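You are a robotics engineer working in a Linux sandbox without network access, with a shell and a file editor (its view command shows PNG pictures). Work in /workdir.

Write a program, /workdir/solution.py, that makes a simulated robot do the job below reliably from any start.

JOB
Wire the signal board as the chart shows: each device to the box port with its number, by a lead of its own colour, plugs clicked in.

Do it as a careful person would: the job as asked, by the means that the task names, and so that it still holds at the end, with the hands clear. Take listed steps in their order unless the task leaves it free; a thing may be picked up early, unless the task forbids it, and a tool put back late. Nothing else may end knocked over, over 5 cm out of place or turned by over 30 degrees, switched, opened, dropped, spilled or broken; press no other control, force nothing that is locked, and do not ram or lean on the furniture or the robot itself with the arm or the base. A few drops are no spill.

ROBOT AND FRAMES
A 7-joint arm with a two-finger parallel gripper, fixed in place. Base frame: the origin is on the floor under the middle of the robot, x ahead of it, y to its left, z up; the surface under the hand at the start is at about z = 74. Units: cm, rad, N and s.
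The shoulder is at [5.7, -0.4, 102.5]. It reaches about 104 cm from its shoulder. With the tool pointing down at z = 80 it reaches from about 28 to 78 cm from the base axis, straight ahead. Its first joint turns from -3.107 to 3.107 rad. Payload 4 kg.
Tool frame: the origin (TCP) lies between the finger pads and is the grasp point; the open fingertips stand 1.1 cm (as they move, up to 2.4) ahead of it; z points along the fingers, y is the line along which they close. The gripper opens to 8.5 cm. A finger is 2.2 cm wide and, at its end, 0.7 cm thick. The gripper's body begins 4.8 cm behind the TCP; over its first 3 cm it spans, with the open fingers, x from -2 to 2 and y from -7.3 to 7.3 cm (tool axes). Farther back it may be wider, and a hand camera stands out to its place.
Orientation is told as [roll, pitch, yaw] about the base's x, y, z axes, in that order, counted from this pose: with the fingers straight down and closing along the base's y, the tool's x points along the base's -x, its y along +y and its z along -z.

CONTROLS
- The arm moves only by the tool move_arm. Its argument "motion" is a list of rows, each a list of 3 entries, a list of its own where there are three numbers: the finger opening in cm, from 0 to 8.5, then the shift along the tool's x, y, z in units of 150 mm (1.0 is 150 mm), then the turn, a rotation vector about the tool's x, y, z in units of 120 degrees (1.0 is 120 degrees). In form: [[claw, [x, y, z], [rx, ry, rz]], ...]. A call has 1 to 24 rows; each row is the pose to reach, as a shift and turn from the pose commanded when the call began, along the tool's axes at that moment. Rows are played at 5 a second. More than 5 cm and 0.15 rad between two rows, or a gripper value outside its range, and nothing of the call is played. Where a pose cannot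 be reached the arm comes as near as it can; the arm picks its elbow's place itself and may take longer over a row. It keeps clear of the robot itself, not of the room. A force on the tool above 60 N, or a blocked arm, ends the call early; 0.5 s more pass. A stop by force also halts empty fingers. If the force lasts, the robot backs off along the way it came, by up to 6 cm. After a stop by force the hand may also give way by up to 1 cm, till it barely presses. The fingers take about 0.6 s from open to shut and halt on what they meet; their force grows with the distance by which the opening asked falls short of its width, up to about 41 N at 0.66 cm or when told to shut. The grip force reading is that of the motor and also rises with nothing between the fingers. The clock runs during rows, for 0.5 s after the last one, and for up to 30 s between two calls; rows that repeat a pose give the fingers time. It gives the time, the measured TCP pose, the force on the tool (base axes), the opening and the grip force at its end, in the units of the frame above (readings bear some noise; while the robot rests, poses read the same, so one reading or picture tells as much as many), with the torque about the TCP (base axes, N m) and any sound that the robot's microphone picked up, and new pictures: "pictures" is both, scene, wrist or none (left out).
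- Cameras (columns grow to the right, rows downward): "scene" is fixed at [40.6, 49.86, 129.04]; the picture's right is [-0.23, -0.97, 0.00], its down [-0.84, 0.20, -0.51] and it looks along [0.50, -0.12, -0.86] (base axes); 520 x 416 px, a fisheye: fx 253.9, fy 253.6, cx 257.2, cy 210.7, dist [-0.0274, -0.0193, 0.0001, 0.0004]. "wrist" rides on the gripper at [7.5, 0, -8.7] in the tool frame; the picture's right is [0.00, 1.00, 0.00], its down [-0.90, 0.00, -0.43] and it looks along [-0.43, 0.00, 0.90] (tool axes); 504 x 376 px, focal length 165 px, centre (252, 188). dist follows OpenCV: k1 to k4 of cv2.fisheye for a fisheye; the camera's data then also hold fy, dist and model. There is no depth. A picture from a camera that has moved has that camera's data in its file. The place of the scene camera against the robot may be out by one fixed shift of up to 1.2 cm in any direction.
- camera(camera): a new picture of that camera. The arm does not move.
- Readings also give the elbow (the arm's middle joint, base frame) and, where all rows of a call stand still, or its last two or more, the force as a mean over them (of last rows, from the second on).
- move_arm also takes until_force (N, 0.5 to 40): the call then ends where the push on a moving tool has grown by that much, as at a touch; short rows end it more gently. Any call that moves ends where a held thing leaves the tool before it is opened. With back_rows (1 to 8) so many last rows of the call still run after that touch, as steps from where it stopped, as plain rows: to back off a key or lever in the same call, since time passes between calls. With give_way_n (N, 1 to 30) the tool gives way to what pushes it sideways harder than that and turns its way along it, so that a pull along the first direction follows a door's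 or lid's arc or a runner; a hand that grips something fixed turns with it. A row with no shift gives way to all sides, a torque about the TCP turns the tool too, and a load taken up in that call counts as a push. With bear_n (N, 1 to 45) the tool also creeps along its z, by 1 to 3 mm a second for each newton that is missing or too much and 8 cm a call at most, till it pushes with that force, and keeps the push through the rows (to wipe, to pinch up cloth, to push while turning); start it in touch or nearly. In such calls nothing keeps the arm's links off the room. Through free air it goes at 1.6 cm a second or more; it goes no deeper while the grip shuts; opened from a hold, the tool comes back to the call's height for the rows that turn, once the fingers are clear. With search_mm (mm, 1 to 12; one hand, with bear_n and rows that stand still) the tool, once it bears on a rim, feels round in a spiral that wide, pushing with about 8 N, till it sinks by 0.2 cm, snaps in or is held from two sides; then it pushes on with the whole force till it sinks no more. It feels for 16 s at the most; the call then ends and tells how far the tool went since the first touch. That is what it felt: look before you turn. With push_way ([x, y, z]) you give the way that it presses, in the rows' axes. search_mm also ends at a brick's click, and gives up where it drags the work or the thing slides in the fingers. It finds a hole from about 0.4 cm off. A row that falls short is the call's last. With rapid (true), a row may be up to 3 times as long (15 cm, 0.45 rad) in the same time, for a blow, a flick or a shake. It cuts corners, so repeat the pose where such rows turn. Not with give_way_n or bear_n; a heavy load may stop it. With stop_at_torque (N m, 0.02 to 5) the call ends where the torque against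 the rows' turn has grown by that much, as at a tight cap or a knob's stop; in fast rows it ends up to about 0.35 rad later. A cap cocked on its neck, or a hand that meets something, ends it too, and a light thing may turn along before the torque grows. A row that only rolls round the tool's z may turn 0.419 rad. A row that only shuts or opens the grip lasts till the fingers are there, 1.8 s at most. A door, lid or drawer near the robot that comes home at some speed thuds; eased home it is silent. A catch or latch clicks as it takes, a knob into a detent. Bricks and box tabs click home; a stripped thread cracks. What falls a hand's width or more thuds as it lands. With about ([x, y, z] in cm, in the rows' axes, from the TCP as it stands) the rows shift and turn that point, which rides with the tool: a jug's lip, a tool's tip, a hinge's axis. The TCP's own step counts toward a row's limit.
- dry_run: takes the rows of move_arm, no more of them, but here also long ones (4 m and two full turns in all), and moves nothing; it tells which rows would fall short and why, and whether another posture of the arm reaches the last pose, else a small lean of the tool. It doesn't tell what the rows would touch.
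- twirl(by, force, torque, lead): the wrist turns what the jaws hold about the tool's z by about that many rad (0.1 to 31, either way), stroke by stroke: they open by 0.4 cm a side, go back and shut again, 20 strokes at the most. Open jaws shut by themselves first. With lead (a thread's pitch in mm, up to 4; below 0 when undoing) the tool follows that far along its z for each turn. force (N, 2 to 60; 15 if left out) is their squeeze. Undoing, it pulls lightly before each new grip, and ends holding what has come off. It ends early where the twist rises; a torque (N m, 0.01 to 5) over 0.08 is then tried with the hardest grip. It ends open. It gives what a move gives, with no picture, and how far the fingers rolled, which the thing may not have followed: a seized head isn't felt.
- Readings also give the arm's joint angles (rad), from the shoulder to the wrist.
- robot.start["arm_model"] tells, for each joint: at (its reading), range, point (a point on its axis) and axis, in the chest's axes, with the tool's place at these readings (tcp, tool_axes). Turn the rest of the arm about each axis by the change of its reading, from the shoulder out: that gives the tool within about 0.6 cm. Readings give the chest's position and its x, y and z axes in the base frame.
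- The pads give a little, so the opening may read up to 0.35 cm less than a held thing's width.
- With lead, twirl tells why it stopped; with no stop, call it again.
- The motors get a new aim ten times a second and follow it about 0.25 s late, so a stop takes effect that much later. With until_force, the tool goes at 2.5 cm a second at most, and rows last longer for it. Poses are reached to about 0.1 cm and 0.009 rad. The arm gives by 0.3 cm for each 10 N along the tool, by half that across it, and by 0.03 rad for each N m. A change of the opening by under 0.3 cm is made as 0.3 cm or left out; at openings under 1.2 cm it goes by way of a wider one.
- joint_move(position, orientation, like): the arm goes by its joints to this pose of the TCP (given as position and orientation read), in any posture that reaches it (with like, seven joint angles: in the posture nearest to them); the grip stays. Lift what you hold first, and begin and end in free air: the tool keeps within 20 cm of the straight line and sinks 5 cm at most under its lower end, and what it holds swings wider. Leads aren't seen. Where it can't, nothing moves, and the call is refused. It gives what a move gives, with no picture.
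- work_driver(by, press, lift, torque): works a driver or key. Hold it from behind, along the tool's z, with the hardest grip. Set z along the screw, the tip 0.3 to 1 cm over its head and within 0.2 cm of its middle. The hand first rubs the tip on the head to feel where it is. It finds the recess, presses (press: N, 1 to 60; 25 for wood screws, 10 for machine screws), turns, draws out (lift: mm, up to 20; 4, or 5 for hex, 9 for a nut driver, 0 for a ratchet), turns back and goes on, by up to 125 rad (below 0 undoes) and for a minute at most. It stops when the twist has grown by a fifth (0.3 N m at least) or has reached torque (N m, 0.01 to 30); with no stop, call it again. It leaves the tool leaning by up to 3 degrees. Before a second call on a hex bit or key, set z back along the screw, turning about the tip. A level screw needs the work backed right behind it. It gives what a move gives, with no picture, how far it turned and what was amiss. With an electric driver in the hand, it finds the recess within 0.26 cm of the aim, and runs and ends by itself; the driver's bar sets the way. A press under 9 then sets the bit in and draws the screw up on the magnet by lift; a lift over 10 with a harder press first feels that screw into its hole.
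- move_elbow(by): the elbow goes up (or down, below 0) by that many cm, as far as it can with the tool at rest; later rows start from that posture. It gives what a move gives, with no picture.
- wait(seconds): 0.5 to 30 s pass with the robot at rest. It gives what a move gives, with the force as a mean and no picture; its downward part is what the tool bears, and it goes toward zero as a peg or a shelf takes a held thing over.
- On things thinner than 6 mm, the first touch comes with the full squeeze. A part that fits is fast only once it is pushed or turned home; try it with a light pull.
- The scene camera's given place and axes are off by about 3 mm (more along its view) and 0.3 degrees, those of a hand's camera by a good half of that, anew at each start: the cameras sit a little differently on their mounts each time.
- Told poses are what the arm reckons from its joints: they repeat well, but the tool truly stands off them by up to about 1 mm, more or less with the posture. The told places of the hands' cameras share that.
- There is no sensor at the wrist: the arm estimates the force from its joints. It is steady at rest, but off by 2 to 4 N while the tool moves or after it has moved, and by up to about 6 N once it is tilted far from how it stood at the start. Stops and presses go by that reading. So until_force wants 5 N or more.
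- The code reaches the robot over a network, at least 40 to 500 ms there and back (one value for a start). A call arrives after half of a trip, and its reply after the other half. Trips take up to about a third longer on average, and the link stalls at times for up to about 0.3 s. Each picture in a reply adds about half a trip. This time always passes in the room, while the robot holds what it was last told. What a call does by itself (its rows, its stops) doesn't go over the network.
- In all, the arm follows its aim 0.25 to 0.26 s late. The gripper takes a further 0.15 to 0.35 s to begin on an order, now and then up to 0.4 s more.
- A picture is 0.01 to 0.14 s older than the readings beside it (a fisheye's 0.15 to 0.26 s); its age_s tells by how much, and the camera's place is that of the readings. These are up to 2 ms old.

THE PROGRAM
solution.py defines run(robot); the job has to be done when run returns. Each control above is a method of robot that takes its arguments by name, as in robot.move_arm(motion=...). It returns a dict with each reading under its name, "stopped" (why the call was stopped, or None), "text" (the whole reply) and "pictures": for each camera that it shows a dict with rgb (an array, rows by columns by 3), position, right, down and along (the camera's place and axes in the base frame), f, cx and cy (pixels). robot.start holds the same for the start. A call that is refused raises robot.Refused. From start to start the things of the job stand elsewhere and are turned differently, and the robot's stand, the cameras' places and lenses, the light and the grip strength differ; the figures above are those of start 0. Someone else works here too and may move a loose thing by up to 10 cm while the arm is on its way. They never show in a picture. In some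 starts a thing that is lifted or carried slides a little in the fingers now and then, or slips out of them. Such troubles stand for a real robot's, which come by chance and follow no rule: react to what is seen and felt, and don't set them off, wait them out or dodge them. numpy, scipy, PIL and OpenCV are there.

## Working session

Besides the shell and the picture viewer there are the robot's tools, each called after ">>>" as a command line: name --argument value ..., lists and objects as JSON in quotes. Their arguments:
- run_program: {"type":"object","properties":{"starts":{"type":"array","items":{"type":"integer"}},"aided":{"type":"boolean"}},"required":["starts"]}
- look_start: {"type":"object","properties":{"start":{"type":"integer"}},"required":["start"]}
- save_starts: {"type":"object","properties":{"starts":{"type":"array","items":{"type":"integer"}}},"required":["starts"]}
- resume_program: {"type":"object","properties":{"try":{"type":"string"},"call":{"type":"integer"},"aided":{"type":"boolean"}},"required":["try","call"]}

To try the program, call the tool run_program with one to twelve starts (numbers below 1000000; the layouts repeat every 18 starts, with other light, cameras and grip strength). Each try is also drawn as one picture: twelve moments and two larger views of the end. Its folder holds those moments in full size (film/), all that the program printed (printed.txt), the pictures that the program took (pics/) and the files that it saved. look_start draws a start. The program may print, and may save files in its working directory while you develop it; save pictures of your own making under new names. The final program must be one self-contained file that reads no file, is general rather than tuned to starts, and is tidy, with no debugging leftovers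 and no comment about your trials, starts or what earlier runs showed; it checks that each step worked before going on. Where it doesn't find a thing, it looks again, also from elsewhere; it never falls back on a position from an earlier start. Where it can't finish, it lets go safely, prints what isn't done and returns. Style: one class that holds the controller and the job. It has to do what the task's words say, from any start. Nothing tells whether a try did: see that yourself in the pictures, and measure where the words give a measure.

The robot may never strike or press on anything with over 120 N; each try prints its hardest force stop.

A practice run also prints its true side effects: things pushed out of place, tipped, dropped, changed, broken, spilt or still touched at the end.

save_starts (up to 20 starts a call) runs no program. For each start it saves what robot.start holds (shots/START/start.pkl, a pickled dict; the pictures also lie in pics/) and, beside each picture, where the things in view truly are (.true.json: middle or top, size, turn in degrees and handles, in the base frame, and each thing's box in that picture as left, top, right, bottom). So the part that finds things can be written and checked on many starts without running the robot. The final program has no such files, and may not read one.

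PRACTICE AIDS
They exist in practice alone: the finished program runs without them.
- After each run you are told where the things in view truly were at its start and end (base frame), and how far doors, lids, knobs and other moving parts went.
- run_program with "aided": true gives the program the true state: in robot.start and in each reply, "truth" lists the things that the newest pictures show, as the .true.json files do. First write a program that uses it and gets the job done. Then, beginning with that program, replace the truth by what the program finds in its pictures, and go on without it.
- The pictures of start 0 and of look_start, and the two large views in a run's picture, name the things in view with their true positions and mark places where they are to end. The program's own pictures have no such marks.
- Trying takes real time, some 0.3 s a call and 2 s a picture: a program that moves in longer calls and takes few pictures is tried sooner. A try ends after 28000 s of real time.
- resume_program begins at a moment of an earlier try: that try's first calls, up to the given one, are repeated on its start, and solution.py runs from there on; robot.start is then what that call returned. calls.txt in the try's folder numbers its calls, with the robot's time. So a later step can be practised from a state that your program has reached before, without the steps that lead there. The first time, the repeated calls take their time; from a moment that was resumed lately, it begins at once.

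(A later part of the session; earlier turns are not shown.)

```bash
cd /workdir && cat src/00_head.py src/10_kin.py src/20_motion.py
```

```text
"""Wires the signal board: each device to the box port with its number.

Lengths are in cm, angles in rad, forces in N.  The board's frame has its origin
in the socket of the middle device, u towards the box, v to the left and w up.
"""
from types import SimpleNamespace as Record

import cv2
import numpy as np
from scipy.optimize import least_squares, linear_sum_assignment
from scipy.spatial.transform import Rotation

UP = np.array([0.0, 0.0, 1.0])
DOWN_AXES = np.diag([1.0, -1.0, -1.0])      # fingers down, camera on the far side
TOLD_AXES = np.diag([-1.0, 1.0, -1.0])      # the pose that orientations are told from

# The board, in its own frame.
SLOTS = 9
PITCH = 4.2
BOARD_HEIGHT = 4.0
PORT_U = 9.1
PORT_LABEL_U = 5.9
DEVICE_LABEL_U = -2.8
LABEL_SIZE = 2.7
DEVICE_SPAN = (-4.35, 1.6, 1.6)             # from u, to u, half width
BOX_SPAN = (4.25, 10.85, 19.0)
PLATE_SPAN = (-5.9, 11.2, 20.3)

# The chart, which leans back on its stand.
CHART_SIZE = (42.0, 29.7)
CHART_LEAN = np.radians(30)
CHART_TILES = (3.85, 9.5, 19.6)             # from, to along its slope, half width

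# A plug along its axis, from the middle of its coloured barrel.
PLUG_RADIUS = 0.8
TIP = 3.1
PIN_LENGTH = 1.0
TAIL = -2.25
BARREL = ((-1.15, 0.8), (1.15, 0.8))        # both rims of each part: place, radius
BOOT = ((TAIL, 0.3), (-1.15, 0.55))
NUT = ((1.15, 0.78), (2.1, 0.78))
PIN = ((2.1, 0.41), (TIP, 0.41))
CABLE_LENGTH = 30.0
COLOURS = ("yellow", "blue", "red")

# The hand, in the tool frame.
FINGER_END = 2.4
FINGER_HALF_WIDTH = 1.1
BITE = 0.62                                 # how far the fingers reach below a lying plug's axis
GRIP_PLACE = -0.1                           # where along the plug the pads pinch it
USUAL_HOLD = Record(centre=np.array([-0.4, 0.0, 1.85]), way=np.array([np.sin(0.7), 0.0, np.cos(0.7)]))
PADS = 32
# Ways to pinch a plug: the lean of the fingers against it, whether the camera is over its tail, and a cost.
STEEP = ((50, 0, 0.0), (54, 0, 0.1), (46, 0, 0.3), (42, 0, 0.6), (58, 0, 0.3), (62, 0, 0.6))
SHALLOW = ((-24, 1, 0.0), (-30, 1, 0.4), (-37, 1, 1.0), (50, 0, 2.0), (44, 0, 2.0), (38, 0, 2.2))
ROUGH = tuple((lean, flip, abs(lean) / 115) for lean in (0, -25, 25, 45, 55) for flip in (0, 1))
READY = 2.9                                 # opening that fits between the plugs of a pair


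class Trouble(Exception):
    """A step did not work out; the message says which."""


def unit(v):
    v = np.asarray(v, float)
    return v / np.maximum(np.linalg.norm(v, axis=-1, keepdims=True), 1e-9)


def length(v):
    return np.linalg.norm(v, axis=-1)


def wrap(angle):
    return (angle + np.pi) % (2 * np.pi) - np.pi


def level(heading):
    """The level unit vector with this heading."""
    return np.stack([np.cos(heading), np.sin(heading), np.zeros_like(heading)], -1)


def heading_of(v):
    return np.arctan2(v[..., 1], v[..., 0])


def grid(*choices):
    """All combinations of the choices, one array for each."""
    return [a.ravel() for a in np.meshgrid(*choices, indexing="ij")]


def ramp(x, low, high):
    return np.clip((x - low) / (high - low), 0.0, 1.0)


def turn(vector):
    return Rotation.from_rotvec(vector).as_matrix()


def turn_between(start, end):
    """The rotation vector, in base axes, that takes one set of axes to another."""
    return Rotation.from_matrix(end @ np.swapaxes(start, -1, -2)).as_rotvec()


def attitude(angles):
    """Tool axes from [heading of the camera's side, lean of the fingers towards it, roll]."""
    angles = np.asarray(angles, float) * [1, -1, 1]
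    flat = Rotation.from_euler("ZYX", angles.reshape(-1, 3)).as_matrix() @ DOWN_AXES
    return flat.reshape(angles.shape[:-1] + (3, 3))


def angles_of(axes):
    return Rotation.from_matrix(axes @ DOWN_AXES).as_euler("ZYX") * [1, -1, 1]


def axes_from(z, x):
    """Tool axes with this z, and x as near to the given one as it can be."""
    z = unit(z)
    x = unit(x - z * np.dot(x, z))
    return np.column_stack([x, np.cross(z, x), z])


def segment_distance(points, a, b):
    share = np.clip((points - a) @ (b - a) / max(np.dot(b - a, b - a), 1e-9), 0, 1)
    return length(points - a - share[..., None] * (b - a))


def box_distance(points, low, high):
    out = np.maximum(np.asarray(low) - points, points - np.asarray(high))
    return length(np.maximum(out, 0)) + np.minimum(out.max(-1), 0)


def sample(image, pixels):
    """Interpolated values of an image at an array of (column, row) positions."""
    flat = np.asarray(pixels, np.float32).reshape(-1, 2)
    count = len(flat)
    flat = np.concatenate([flat, np.zeros((-count % 1024, 2), np.float32)]).reshape(-1, 1024, 2)
    values = cv2.remap(image, flat, None, cv2.INTER_LINEAR, borderMode=cv2.BORDER_CONSTANT)
    return values.reshape((-1,) + image.shape[2:])[:count].reshape(pixels.shape[:-1] + image.shape[2:])


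def correlate(image, pattern, floor):
    """Normalised correlation that stays near zero where the image varies by less than the floor."""
    pattern = (pattern - pattern.mean()) / (pattern.std() * pattern.size)
    window = np.full(pattern.shape, 1 / pattern.size, np.float32)
    mean, square = (cv2.matchTemplate(i, window, cv2.TM_CCORR) for i in (image, image * image))
    spread = np.sqrt(np.maximum(square - mean * mean, 0) + floor ** 2)
    return cv2.matchTemplate(image, pattern.astype(np.float32), cv2.TM_CCORR) / spread


def peak(score):
    """Row and column of the highest value, to a fraction (None at the border), and that value."""
    row, column = np.unravel_index(np.argmax(score), score.shape)
    top = score[row, column]
    if not (0 < row < score.shape[0] - 1 and 0 < column < score.shape[1] - 1):
        return None, top
    before = np.array([score[row - 1, column], score[row, column - 1]])
    after = np.array([score[row + 1, column], score[row, column + 1]])
    return np.array([row, column]) + (after - before) / (2 * (2 * top - before - after) + 1e-9), top


class SignalBoardJob:
    """The arm's controller and the wiring job."""

    def __init__(self, robot):
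        self.robot = robot
        self.board = None
        self.chart = None
        self.table = 74.0
        self.edge = -np.inf
        self.white = np.ones(3, np.float32)
        self.wires = []
        self.sweep = 1
        self.seated = set()
        self.loose = []
        self.stale = []
        self.misses = []
        self.held = None
        self.ground = self.clutter = None
        self.clicked = self.popped = False
        self.idle = 0.0
        self.note(robot.start)
        self.aim = (self.position, self.axes)
        self.opening = min(8.5, robot.start["grip_width"])
        self.read_arm_model(robot.start)
        self.read_camera_mount(robot.start["pictures"]["wrist"])

    # ------------------------------------------------------------ kinematics

    def read_arm_model(self, start):
        model = start["arm_model"]
        chest, origin = np.array(start["chest axes"]).T, np.array(start["chest position"])
        axis = unit(model["axis"]) @ chest.T
        cross = np.array([np.cross(np.eye(3), a) for a in axis])
        low, high = np.array(model["range"]).T
        self.arm = Record(
            zero=np.array(model["at"]), low=low, high=high, axis=axis,
            cross=cross, cross2=cross @ cross,
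            point=np.array(model["point"]) @ chest.T + origin,
            tcp=chest @ model["tcp"] + origin, axes=chest @ np.array(model["tool_axes"]).T)

    def forward(self, joints):
        """TCP, tool axes, joint points and joint axes for each row of joint angles."""
        arm, count = self.arm, len(joints)
        change = joints - arm.zero
        steps = (np.eye(3) + np.sin(change)[..., None, None] * arm.cross
                 + (1 - np.cos(change))[..., None, None] * arm.cross2)
        rotation, shift = np.tile(np.eye(3), (count, 1, 1)), np.zeros((count, 3))
        points, axes = np.zeros((count, 7, 3)), np.zeros((count, 7, 3))
        for i in range(7):
            points[:, i] = rotation @ arm.point[i] + shift
            axes[:, i] = rotation @ arm.axis[i]
            rotation = rotation @ steps[:, i]
            shift = points[:, i] - rotation @ arm.point[i]
        return rotation @ arm.tcp + shift, rotation @ arm.axes, points, axes

    def approach_joints(self, joints, positions, axes, rounds, margin=0.02, relax=0.0):
        """Least-motion steps towards the poses, as the arm makes them; gives joints and misses."""
        low, high = self.arm.low + margin, self.arm.high - margin
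        for done in range(rounds + 1):
            tcp, tool, points, joint_axes = self.forward(joints)
            error = np.hstack([(positions - tcp) / 30, turn_between(tool, axes)])
            miss = length(error)
            if done == rounds:
                return joints, miss
            error *= np.minimum(1, 0.4 / np.maximum(miss, 1e-9))[:, None]
            swing = np.cross(joint_axes, tcp[:, None] - points) / 30
            jacobian = np.concatenate([swing, joint_axes], 2).transpose(0, 2, 1)
            wish = np.zeros_like(joints)
            if done < rounds - 4:
                wish[:, 2] = -relax * joints[:, 2]
            free = np.ones_like(joints)
            for _ in range(2):
                usable = jacobian * free[:, None]
                rest = error - (usable @ wish[..., None])[..., 0]
                gram = usable @ usable.transpose(0, 2, 1) + 1e-3 * np.eye(6)
                step = wish * free + (usable.transpose(0, 2, 1) @ np.linalg.solve(gram, rest[..., None]))[..., 0]
                blocked = ((joints + step < low) | (joints + step > high)) & (free > 0)
                if not blocked.any():
                    break
                free[blocked] = 0
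            joints = np.clip(joints + step, low, high)

    def postures(self, positions, axes):
        """Elbow-up joint angles for each pose, and how awkward they are (inf: out of reach)."""
        away = positions - self.arm.point[0]
        azimuth = np.arctan2(away[:, 1], away[:, 0])
        seeds = np.tile([0.0, 0.7, 0.0, 1.3, 0.0, 1.1, 0.0], (len(positions), 1))
        seeds[:, 0] = azimuth
        seeds[:, 6] = np.clip(wrap(angles_of(axes)[:, 0] - azimuth), -2.6, 2.6)
        joints, miss = self.approach_joints(seeds, positions, axes, 26, margin=0.06, relax=0.3)
        return joints, np.where(miss < 0.003, self.awkwardness(joints), np.inf)

    def awkwardness(self, joints):
        """Grows near joint limits, with a straight wrist or elbow, and with the elbow aside."""
        room = np.minimum(joints - self.arm.low, self.arm.high - joints)
        return (ramp(room, 0.4, 0.0).sum(-1) + 2 * ramp(np.abs(joints[..., 5]), 0.45, 0.1)
                + 1.5 * ramp(joints[..., 3], 0.55, 0.15) + 0.5 * joints[..., 2] ** 2)

    def follow(self, joints, positions, axes):
        """Joint angles along paths (path, step, ...) and whether the arm can keep to each."""
        joints = np.array(np.broadcast_to(joints, (len(positions), 7)))
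        track, sound = [], np.ones(len(positions), bool)
        for step in range(positions.shape[1]):
            after, miss = self.approach_joints(joints, positions[:, step], axes[:, step], 3)
            sound &= (miss < 0.006) & (np.abs(after - joints).max(1) < 0.9)
            track.append(after)
            joints = after
        return np.stack(track, 1), sound

    # ------------------------------------------------------------- clearance

    @staticmethod
    def hand_balls(opening):
        """Balls (x, y, z, radius) that fill the hand; the first PADS of them are the finger pads."""
        half, pads, rest = opening / 2, [], []
        end = FINGER_END - 1.3 * (opening / 8.5) ** 3
        for side in (-1, 1):
            for x in (-0.8, 0.0, 0.8):
                for z, radius in ((0.33, 0.35), (1.1, 0.42), (2.0, 0.46), (3.0, 0.5)):
                    pads.append((x * (1.1 - radius) / 0.8, side * (half + radius), end - z, radius))
            pads += [(x, side * (half + y), end, 0) for x in (-FINGER_HALF_WIDTH, FINGER_HALF_WIDTH) for y in (0, 0.6)]
            knuckle = 5.3 + 0.17 * half
            for x in (-0.6, 0.6):
                rest.append((x, side * (half + 0.7), end - 4.5, 0.8))
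                for share in (0.0, 0.33, 0.67, 1.0):
                    y = half + 2.3 + share * (knuckle - half - 2.3)
                    rest.append((x, side * y, end - 5.1 - 4.4 * share, 0.85))
            rest += [(x, side * (0.5 * half + 0.8), z, 0.8) for x in (-1.1, 1.1) for z in (-4.0, -5.8)]
            rest += [(0, side * 2.4, -8.8, 2.1), (0, side * 0.8, -7.0, 2.0)]
            rest += [(-4.6, side * 0.8, z, 1.35) for z in (-10.1, -12.0)]
            rest += [(6.9, side * y, -16.0, 1.8) for y in (1.0, 3.0)]
        rest += [(0, 0, z, 3.9) for z in (-13.0, -16.5, -20.0, -24.0)]
        rest += [(1.6, 0, -1.5, 1.3), (0, 0, -30.0, 5.2), (8.7, 0, -10.5, 1.95), (5.5, 0, -12.2, 1.0)]
        return np.array(pads + rest)

    def hand_at(self, positions, axes, opening, with_plug=True):
        balls = self.hand_balls(opening)
        if self.held is not None and with_plug:
            balls = np.vstack([balls] + [[*(self.held.centre + s * self.held.way), 0.5] for s in (1.5, TIP - 0.5)])
        return positions[..., None, :] + balls[:, :3] @ np.swapaxes(axes, -1, -2), balls[:, 3]

    def to_board(self, points):
        return (points - self.board.origin) @ self.board.axes

    def from_board(self, points):
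        return self.board.origin + np.asarray(points, float) @ self.board.axes.T

    def fixture_gap(self, points):
        """Distance to the board, the plugs in it, the chart and the benches next door."""
        if self.board is None:
            return points[..., 2] - self.table - 10
        local = self.to_board(points)
        gap = np.maximum(64 - np.abs(local[..., 1]), local[..., 2] - 12)
        row = (DEVICE_SPAN[0], DEVICE_SPAN[1], PITCH * (SLOTS - 1) / 2 + DEVICE_SPAN[2])
        fittings = (DEVICE_SPAN[0] - 1.4, DEVICE_SPAN[0], row[2])
        for (near, far, half), top in ((row, 0), (BOX_SPAN, 0), (fittings, -0.7), (PLATE_SPAN, -3.4)):
            gap = np.minimum(gap, box_distance(local, (near, -half, -9), (far, half, top)))
        for socket in self.seated:
            u, v, _ = self.socket_local(socket)
            aside = np.hypot(local[..., 0] - u, local[..., 1] - v)
            for top, radius in ((2.6, PLUG_RADIUS), (3.9, 0.4)):
                gap = np.minimum(gap, np.hypot(aside, np.maximum(local[..., 2] - top, 0)) - radius)
        if self.chart is not None:
            on_chart = (points - self.chart.origin) @ self.chart.axes
            gap = np.minimum(gap, box_distance(on_chart, self.chart.low, self.chart.high))
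        return gap

    def arm_gap(self, joints):
        """Least distance of the forearm from the table and the fixtures."""
        points = self.forward(joints.reshape(-1, 7))[2]
        shares = np.linspace(0, 1, 4)[:, None]
        forearm = points[:, None, 3] * (1 - shares) + points[:, None, 5] * shares
        gap = np.minimum(self.fixture_gap(forearm), forearm[..., 2] - self.table - 4)
        return (gap.min(1) - 5.5).reshape(joints.shape[:-1])

    def tangle(self, points, radii):
        """How deep balls reach into the space that the plugged leads take up."""
        depth = np.zeros(points.shape[:-1])
        for centre, reach in self.arches():
            depth = np.maximum(depth, radii + reach - length(points - centre))
        return depth

    def arches(self):
        """Balls along the likely courses of each plugged lead: upright, or fallen over towards the finished side."""
        balls = []
        for wire in self.wires:
            if wire.device in self.seated:
                start = self.socket_point(wire.device)
                span = (self.socket_point(wire.port) - start) * (wire.port in self.seated)
                height = 0.85 * np.sqrt(CABLE_LENGTH ** 2 - span @ span) / 2 if span.any() else 3.0
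                for angle in np.linspace(0.15, np.pi - 0.15, 13):
                    rise = np.sin(angle)
                    foot = start + span * (1 - np.cos(angle)) / 2 + 3.5 * UP
                    balls.append((foot + height * rise * UP, 0.6 + 1.6 * rise))
                    if span.any():
                        balls.append((foot + 4 * rise * UP + 0.75 * height * rise ** 3 * self.sweep * self.board.axes[:, 1], 0.6 + rise))
        return balls

    # ---------------------------------------------------------------- motion

    def note(self, reply):
        self.reply = reply
        self.clicked |= "snap" in str(reply.get("heard"))
        self.popped |= "pop" in str(reply.get("heard"))
        self.position = np.array(reply["position"], float)
        self.axes = Rotation.from_euler("xyz", reply["orientation"]).as_matrix() @ TOLD_AXES
        self.joints = np.array(reply["joint angles"], float)

    def play(self, poses, opening=None, **options):
        """Plays poses as rows; False where the arm was stopped or fell short."""
        if opening is not None:
            self.opening = opening
        for first in range(0, len(poses), 24):
            position, axes = self.aim
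            chunk = poses[first:first + 24]
            rows = [[float(self.opening), (axes.T @ (p - position) / 15).tolist(),
                     (axes.T @ turn_between(axes, a) / np.radians(120)).tolist()] for p, a in chunk]
            try:
                self.note(self.robot.move_arm(motion=rows, **options))
            except self.robot.Refused as refusal:
                raise Trouble("a move was refused: %s" % refusal) from None
            if self.reply["stopped"] or "out of reach" in self.reply["text"]:
                self.aim = (self.position, self.axes)
                return False
            self.aim = chunk[-1]
        return True

    def line(self, position, axes=None, step=3.0, start=None):
        """Poses along a straight line from the commanded pose."""
        from_position, from_axes = self.aim if start is None else start
        vector = np.zeros(3) if axes is None else turn_between(from_axes, axes)
        count = int(max(1, np.ceil(length(position - from_position) / step), np.ceil(length(vector) / 0.13)))
        return [(from_position + (position - from_position) * k / count, turn(vector * k / count) @ from_axes)
                for k in range(1, count + 1)]

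    def glide(self, position, axes=None, step=3.0, rest=0, **options):
        poses = self.line(position, axes, step)
        return self.play(poses + poses[-1:] * rest, **options)

    def grip(self, opening):
        self.play([self.aim] * 3, opening=opening)
        return self.reply["grip_width"]

    def station(self, position, axes):
        """A pose as [x, y, z, heading, lean, roll], its heading unwound as the last joint needs it."""
        angles = angles_of(axes)
        away = position - self.arm.point[0]
        azimuth = np.arctan2(away[1], away[0])
        angles[0] = azimuth + wrap(angles[0] - azimuth)
        return np.concatenate([position, angles])

    def here(self):
        station = self.station(*self.aim)
        azimuth = np.arctan2(station[1] - self.arm.point[0, 1], station[0] - self.arm.point[0, 0])
        station[3] += 2 * np.pi * np.round((azimuth + self.joints[6] - station[3]) / (2 * np.pi))
        return station

    @staticmethod
    def spread(stations, count=None, step=4.5):
        """Evenly timed stations along a chain of them, at the speed that rows allow."""
        stations = np.array(stations)
        legs = np.diff(stations, axis=0)
        rows = np.maximum(length(legs[:, :3]) / step, (length(legs[:, 3:5]) + np.abs(legs[:, 5])) / 0.14) + 1e-6
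        if count is None:
            rows = np.ceil(rows - 1e-3) + 1e-6
            count = max(1, int(rows.sum()))
        clock = np.concatenate([[0], np.cumsum(rows)])
        times = np.linspace(0, clock[-1], count + 1)[1:]
        return np.column_stack([np.interp(times, clock, column) for column in stations.T]), clock[-1]

    def rate_routes(self, chains, joints, count=28):
        """Cost of each chain of stations (inf: not possible) and the joint angles at its end."""
        spread = [self.spread(chain, count) for chain in chains]
        stations = np.array([s for s, _ in spread])
        axes = attitude(stations[..., 3:])
        track, sound = self.follow(joints, stations[..., :3], axes)
        cost = np.full(len(chains), np.inf)
        if sound.any():
            points, radii = self.hand_at(stations[sound, :, :3], axes[sound], min(self.opening, READY))
            gap = (np.minimum(self.fixture_gap(points), points[..., 2] - self.table - 0.5) - radii).min(2)
            allowed = np.minimum(1.5, np.minimum(gap[:, :1], gap[:, -1:]) - 0.3)
            clear = (gap > np.maximum(allowed, 0)).all(1) & (self.arm_gap(track[sound]) > 1).all(1)
            rows = np.array([r for _, r in spread])[sound]
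            brush = self.tangle(points, radii).max(2).mean(1) * rows
            awkward = self.awkwardness(track[sound])
            cost[sound] = np.where(clear, rows + 3 * brush + 4 * awkward.max(1) + 6 * awkward[:, -1], np.inf)
        return cost, track[:, -1]

    def raised(self, station, height, pull, upright):
        """The station at that height, drawn towards the robot and stood more upright."""
        out = station.copy()
        out[2] = max(station[2], self.table + height)
        out[:2] -= pull * unit(station[:2] - self.arm.point[0, :2])
        out[4:] *= 1 - upright
        return out

    def eased(self, station, amount):
        """The station with the hand's body leaning towards the robot, the more the farther off it is."""
        away = station[:2] - self.arm.point[0, :2]
        angle = heading_of(away) - station[3]
        return station + amount * ramp(length(away), 45, 62) * np.array([0, 0, 0, 0, np.cos(angle), np.sin(angle)])

    def routes(self, start, goal):
        """Chains of stations that lead from start to goal, directly or over the top."""
        chains = [[start, goal]]
        for height in (12, 20, 28):
            for pull in (0, 10, 20):
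                for upright in (0, 1):
                    ends = [self.raised(s, height, pull * ramp(length(s[:2]), 40, 60), upright) for s in (start, goal)]
                    chains.append([start, ends[0], ends[1], goal])
                    chains.append([start, (ends[0] + ends[1]) / 2, goal])
        return chains

    def play_stations(self, chain, rest=0, step=3.5):
        """Plays a chain of stations; with a plug in hand, smoothed so that its lead does not swing."""
        if self.held is None:
            parts = [self.spread(chain)[0]]
        else:
            stations = np.vstack([chain[0], self.spread(chain, step=step)[0]])
            cuts = np.linspace(0, len(stations) - 1, int(np.ceil((len(stations) - 1) / 19)) + 1).astype(int)
            parts = [sum(stations[np.clip(np.arange(a + 1, b + 5) - lag, a, b)] for lag in range(5)) / 5
                     for a, b in zip(cuts, cuts[1:])]
        parts[-1] = np.vstack([parts[-1]] + [parts[-1][-1:]] * rest)
        return all(self.play(list(zip(part[:, :3], attitude(part[:, 3:])))) for part in parts)

    def swing(self, position, axes, joints):
        """A joint move in free air to a pose in the given posture."""
        orientation = Rotation.from_matrix(axes @ TOLD_AXES).as_euler("xyz")
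        try:
            self.note(self.robot.joint_move(position=position.tolist(), orientation=orientation.tolist(),
                                            like=joints.tolist()))
        except self.robot.Refused:
            return False
        self.aim = (self.position, self.axes)
        return not self.reply["stopped"]

    def raise_elbow(self):
        try:
            self.note(self.robot.move_elbow(by=30))
        except self.robot.Refused:
            return
        self.aim = (self.position, self.axes)

    def take_route(self, plan, rest=1, step=3.5):
        """Plays the best of the chains that plan(here) offers; False if none is possible."""
        for attempt in range(2):
            chains, extra = plan(self.here())
            cost, ends = self.rate_routes(chains, self.joints)
            best = int(np.argmin(cost + extra))
            drifted = attempt == 0 and abs(self.joints[2]) > 0.5 and abs(ends[best, 2]) > 0.8
            if np.isfinite(cost[best]) and not drifted:
                if self.play_stations(chains[best], rest, step):
                    self.aim = (self.position, self.axes)
                    return True
                if self.reply["stopped"]:
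                    raise Trouble("the hand was stopped on its way: " + self.reply["stopped"])
            self.raise_elbow()
        return False

    def travel(self, position, axes, rest=1):
        """Moves the hand through free air to a pose; False if there is no way."""
        return self.take_route(lambda here: (self.routes(here, self.station(position, axes)), 0), rest)

    def take_ready_posture(self):
        """Brings the arm, from any posture, to the elbow-up one with the camera on the far side."""
        for position in (np.array([42.0, 0.5 * self.position[1], self.table + 32]), self.position + 4 * UP):
            for heading in (0.0, np.sign(self.joints[6]) * 1.5):
                axes = attitude([heading, 0.2, 0])
                joints, awkward = self.postures(position[None], axes[None])
                if np.isfinite(awkward[0]) and self.swing(position, axes, joints[0]):
                    return
        self.raise_elbow()
```

```bash
cd /workdir && cat src/30_pictures.py src/40_board.py
```

```text
    # -------------------------------------------------------------- pictures

    def read_camera_mount(self, picture):
        axes = np.column_stack([picture["right"], picture["down"], picture["along"]])
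        self.mount = Record(position=self.axes.T @ (picture["position"] - self.position),
                            axes=Rotation.from_matrix(self.axes.T @ axes).as_matrix())

    def shoot(self):
        """A wrist picture with the tool's pose and a mask of what the hand does not hide."""
        reply = self.robot.camera(camera="wrist")
        if "position" in reply:
            self.note(reply)
        picture = reply["pictures"]["wrist"]
        rgb = np.asarray(picture["rgb"], np.float32)
        rows, columns = np.indices(rgb.shape[:2])
        free = rows < picture["cy"] + 4 + 0.6 * np.maximum(np.abs(columns - picture["cx"]) - 50, 0)
        return Record(rgb=rgb, free=free.astype(np.float32), f=picture["f"], tcp=self.position, tool=self.axes, tints={},
                      centre=np.array([picture["cx"], picture["cy"]]) - 0.5)

    def eye(self, shot, mount=None):
        mount = mount or self.mount
        return shot.tcp + shot.tool @ mount.position, shot.tool @ mount.axes

    def project(self, shot, points, mount=None):
        position, axes = self.eye(shot, mount)
        local = (points - position) @ axes
        return shot.centre + shot.f * local[..., :2] / np.maximum(local[..., 2:], 1e-3)

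    def rays(self, shot, pixels):
        flat = (pixels - shot.centre) / shot.f
        return unit(np.concatenate([flat, np.ones_like(flat[..., :1])], -1) @ self.eye(shot)[1].T)

    def look(self, target, distance, heading, lean=0.0, strict=1.0):
        """Takes a picture of a point from about this distance and attitude; None if it can't."""
        shots = self.look_from([target], distance, heading, lean, strict)
        return shots and shots[0]

    def look_from(self, targets, distance, heading, lean, strict):
        """Takes a picture of each point, all in one attitude; None if it can't."""
        wishes = np.column_stack(grid([0, -0.5, 0.5, -1.0, 1.0, -1.6, 1.6], [0, 0.25, 0.5, 0.75, -0.25],
                                      [0, -0.25, 0.25, -0.5, 0.5], [0, 4, 9]))
        axes = attitude(np.array([heading, lean, 0]) + wishes[:, :3])
        offsets = -(distance + wishes[:, 3:]) * axes[:, :, 2] - axes @ self.mount.position
        cost = strict * np.abs(wishes) @ [1.2, 3.0, 3.0, 0.25]
        order = np.argsort(cost)
        for batch in (order[:60], order):
            total = cost[batch] + np.max([self.pose_cost(target + offsets[batch], axes[batch], READY, margin=2.0)
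                                          for target in targets], 0)
            if total.min() < cost[batch].max() + 1:
                break
        for k in batch[np.argsort(total)[:min(3, np.isfinite(total).sum())]]:
            shots = []
            for target in targets:
                if self.travel(target + offsets[k], axes[k], rest=2):
                    shots.append(self.shoot())
            if len(shots) == len(targets):
                return shots
        return None

    # ----------------------------------------------------------------- board

    @staticmethod
    def slot_v(slot):
        return PITCH * ((SLOTS - 1) / 2 - slot)

    def socket_local(self, socket):
        row, slot = socket
        return np.array([PORT_U if row == "port" else 0.0, self.slot_v(slot), 0.0])

    def socket_point(self, socket):
        return self.from_board(self.socket_local(socket))

    @staticmethod
    def saturation(rgb):
        return (rgb.max(-1) - rgb.min(-1)) / (rgb.max(-1) + 10)

    def spot_board(self, shot):
        """Rough board pose from one picture, by matching its pattern from above; None if unseen."""
        scale = 3.0
        u, v = np.meshgrid(np.arange(-6, 12, 1 / scale), np.arange(-21, 21, 1 / scale), indexing="ij")
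        across = np.abs((v + PITCH / 2) % PITCH - PITCH / 2)
        in_row = np.abs(v) < PITCH * SLOTS / 2
        device = in_row & (across < DEVICE_SPAN[2]) & (u > DEVICE_SPAN[0]) & (u < DEVICE_SPAN[1])
        label = in_row & (across < LABEL_SIZE / 2) & (
            np.minimum(np.abs(u - PORT_LABEL_U), np.abs(u - DEVICE_LABEL_U)) < LABEL_SIZE / 2)
        box = in_row & (u > BOX_SPAN[0]) & (u < BOX_SPAN[1])
        grey = np.where(label, 0.7, np.where(box, 0.15, np.where(device, 0.5, np.where(in_row, 0.45, 0.8))))
        patterns = [cv2.GaussianBlur(p.astype(np.float32), (0, 0), 1) for p in (grey, device & ~label)]
        a, b = np.meshgrid(np.arange(-38, 38, 1 / scale), np.arange(-55, 55, 1 / scale), indexing="ij")
        images = (shot.rgb.mean(-1) * shot.free / 255, self.saturation(shot.rgb) * shot.free)
        best = (0.9, None)
        for height in self.table + BOARD_HEIGHT + np.array([0.0, -2.0, 2.0]):
            for heading in np.radians(np.arange(-30, 31, 2)):
                axes = turn(heading * UP)
                points = np.array([60.0, 0, height]) + np.stack([a, b, 0 * a], -1) @ axes.T
                pixels = self.project(shot, points)
                score = sum(correlate(sample(image, pixels), pattern, 0.04) for image, pattern in zip(images, patterns))
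                peak = np.unravel_index(np.argmax(score), score.shape)
                if score[peak] > best[0]:
                    best = (score[peak], Record(origin=points[peak] + axes @ [6, 21, 0], axes=axes))
        return best[1]

    def patch(self, shot, image, centre, half, scale):
        """The image as seen from above on a square of the board's top, far side up."""
        steps = np.arange(half * scale, -half * scale - 1, -1) / scale
        u, v = np.meshgrid(steps, steps, indexing="ij")
        return sample(image, self.project(shot, self.from_board(centre + np.stack([u, v, 0 * u], -1))))

    def sight_marks(self, shot, search):
        """Pairs of a board point and its pixel, for the labels and holes that show clearly."""
        scale, pairs = 20, []
        pale = 1 - self.saturation(shot.rgb)
        bright = shot.rgb.mean(-1) / np.percentile(shot.rgb, 95)
        steps = np.arange(-34, 35) / scale
        u, v = np.meshgrid(steps, steps)
        inset, radius = LABEL_SIZE / 2 - np.maximum(np.abs(u), np.abs(v)), np.hypot(u, v)[16:-16, 16:-16]
        square, disc = (edge * np.exp(-(edge / 0.16) ** 2) for edge in (inset, 0.5 - radius))
        ring = (1 - ((radius - 0.47) / 0.15) ** 2) * np.exp(-0.5 * ((radius - 0.47) / 0.15) ** 2)
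        for row, image, pattern, floor in ((PORT_LABEL_U, bright, square, 0.1), (DEVICE_LABEL_U, pale, square, 0.1),
                                           (0.0, pale, disc, 0.1), (PORT_U, bright, ring, 0.02)):
            for slot in range(SLOTS):
                point, half = np.array([row, self.slot_v(slot), 0]), len(pattern) // 2 / scale + search
                if self.patch(shot, shot.free, point, half, 2).min() < 0.9:
                    continue
                score = correlate(self.patch(shot, image, point, half, scale), pattern, floor)
                offset, height = peak(score)
                if offset is not None and height > 0.1:
                    seen = point + np.append(len(score) // 2 - offset, 0) / scale
                    pairs.append((point, self.project(shot, self.from_board(seen))))
        return pairs

    def feel_height(self):
        """The height of the box's top, by a light touch of the shut fingers; None if there is none."""
        spot = self.from_board([PORT_U - 1.2, self.slot_v(3.5), 0]) + FINGER_END * UP
        axes = attitude([heading_of(spot), 0.0, 0.0])
        self.opening = 1.3
        felt = None
        if self.travel(spot + 2.0 * UP, axes, rest=2):
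            self.glide(spot + 0.8 * UP, rest=1)
            if not self.glide(spot - 1.2 * UP, step=0.15, until_force=6):
                felt = self.position[2] - FINGER_END
            self.glide(spot + 5 * UP, opening=READY)
        return felt

    def calibrate(self, shots, height):
        """Fits the board's pose and the camera's mount to the marks in these pictures and the felt height."""
        mount, board, change = self.mount, self.board, np.zeros(10)

        def misfit(change, views):
            self.mount = Record(position=mount.position + mount.axes @ change[:3], axes=mount.axes @ turn(change[3:6]))
            self.board = Record(origin=board.origin + change[6:9], axes=turn(change[9] * UP) @ board.axes)
            errors = [(self.project(shot, self.from_board(points)) - pixels).ravel() for shot, points, pixels in views]
            errors.append(np.full(9, 0.0 if height is None else (self.board.origin[2] - height) / 0.06))
            return np.concatenate([np.concatenate(errors) / 0.8, change[:3] / [0.15, 0.15, 0.35], change[3:6] / 0.002])

        for search in (1.1, 0.4):
            sighted = [(shot, self.sight_marks(shot, search)) for shot in shots]
            views = [(shot, *map(np.array, zip(*pairs))) for shot, pairs in sighted if pairs]
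            if sum(len(points) for _, points, _ in views) < 50:
                return False
            change = least_squares(misfit, change, loss="soft_l1", args=(views,)).x
            errors = misfit(change, views)
        self.table = self.board.origin[2] - BOARD_HEIGHT
        return np.median(np.abs(errors)) < 0.7

    def find_chart(self, shot):
        """Places the chart, as an obstacle, by its row of coloured tiles."""
        image = self.saturation(shot.rgb) * shot.free
        slope, width = np.arange(0.5, 13, 0.5), np.arange(-60, 60, 0.5)
        tiles = np.outer((slope > CHART_TILES[0]) & (slope < CHART_TILES[1]),
                         np.abs(np.arange(-22, 22.1, 0.5)) < CHART_TILES[2]).astype(np.float32)
        distances, best = np.arange(14, 56, 0.7), 0.5
        for heading in np.radians(np.arange(-40, 41, 2.5)):
            axes = self.board.axes @ turn(heading * UP) @ turn([0, CHART_LEAN, 0])
            feet = self.from_board([0, 0, -BOARD_HEIGHT]) + np.outer(distances, np.cross(axes[:, 1], UP))
            points = feet[:, None, None] + slope[:, None, None] * axes[:, 2] + width[:, None] * axes[:, 1]
            strips = sample(image, self.project(shot, points)).reshape(-1, len(width))
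            score = correlate(strips, tiles, 0.1)[::len(slope)]
            row, column = np.unravel_index(np.argmax(score), score.shape)
            if score[row, column] > best:
                best = score[row, column]
                self.chart = Record(origin=feet[row] + (width[column] + 22) * axes[:, 1], axes=axes,
                                    low=(-0.8, -CHART_SIZE[0] / 2 - 1, -12), high=(16, CHART_SIZE[0] / 2 + 1, CHART_SIZE[1] + 1))
        return best > 0.5

    def read_table(self, shot):
        """Notes the table's tint, as the neutral colour, and where its front edge runs."""
        u, v = np.meshgrid(np.arange(PLATE_SPAN[0] - 1, -45, -0.25), np.arange(-40, 40, 0.5), indexing="ij")
        pixels = self.project(shot, self.from_board(np.stack([u, v, 0 * u - BOARD_HEIGHT], -1)))
        colour = np.median(sample(shot.rgb, pixels), axis=1)
        near = np.median(colour[:20], axis=0)
        self.white = near / near.mean()
        beyond = np.abs(colour - near).mean(1) > 0.3 * near.mean()
        self.edge = u[np.argmax(beyond) if beyond.any() else -1, 0]

    def read_wiring(self, shots):
        """One wire for each device: its socket, the port with the same number and its colour."""
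        likeness, votes, tints = np.zeros((SLOTS, SLOTS)), np.zeros((SLOTS, SLOTS)), np.zeros((SLOTS, len(COLOURS)))
        for shot in shots:
            def label(row, slot, half):
                point = np.array([row, self.slot_v(slot), 0])
                if self.patch(shot, shot.free, point, LABEL_SIZE / 2, 4).min() > 0.9:
                    return self.patch(shot, shot.rgb.mean(-1), point, half, 10)
                return None

            ports = [label(PORT_LABEL_U, slot, 1.0) for slot in range(SLOTS)]
            for slot in range(SLOTS):
                device = label(DEVICE_LABEL_U, slot, 1.2)
                if device is None:
                    continue
                top = self.from_board([[-0.9, self.slot_v(slot) + side, 0] for side in (-0.9, 0.9)])
                tints[slot] += [sample(self.tint(shot, colour), self.project(shot, top)).sum() for colour in COLOURS]
                for number, port in enumerate(ports):
                    if port is not None:
                        likeness[slot, number] += correlate(device, port, 2.0).max()
                        votes[slot, number] += 1
        likeness /= np.maximum(votes, 1)
        numbers = linear_sum_assignment(-likeness)[1]
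        if likeness[np.arange(SLOTS), numbers].min() < 0.75 or tints.max(1).min() < 1:
            return None
        return [Record(device=("device", slot), port=("port", int(number)), colour=COLOURS[np.argmax(tints[slot])],
                       end=None, bend=0, others=[], styles=STEEP, moves=0)
                for slot, number in enumerate(numbers)]
```

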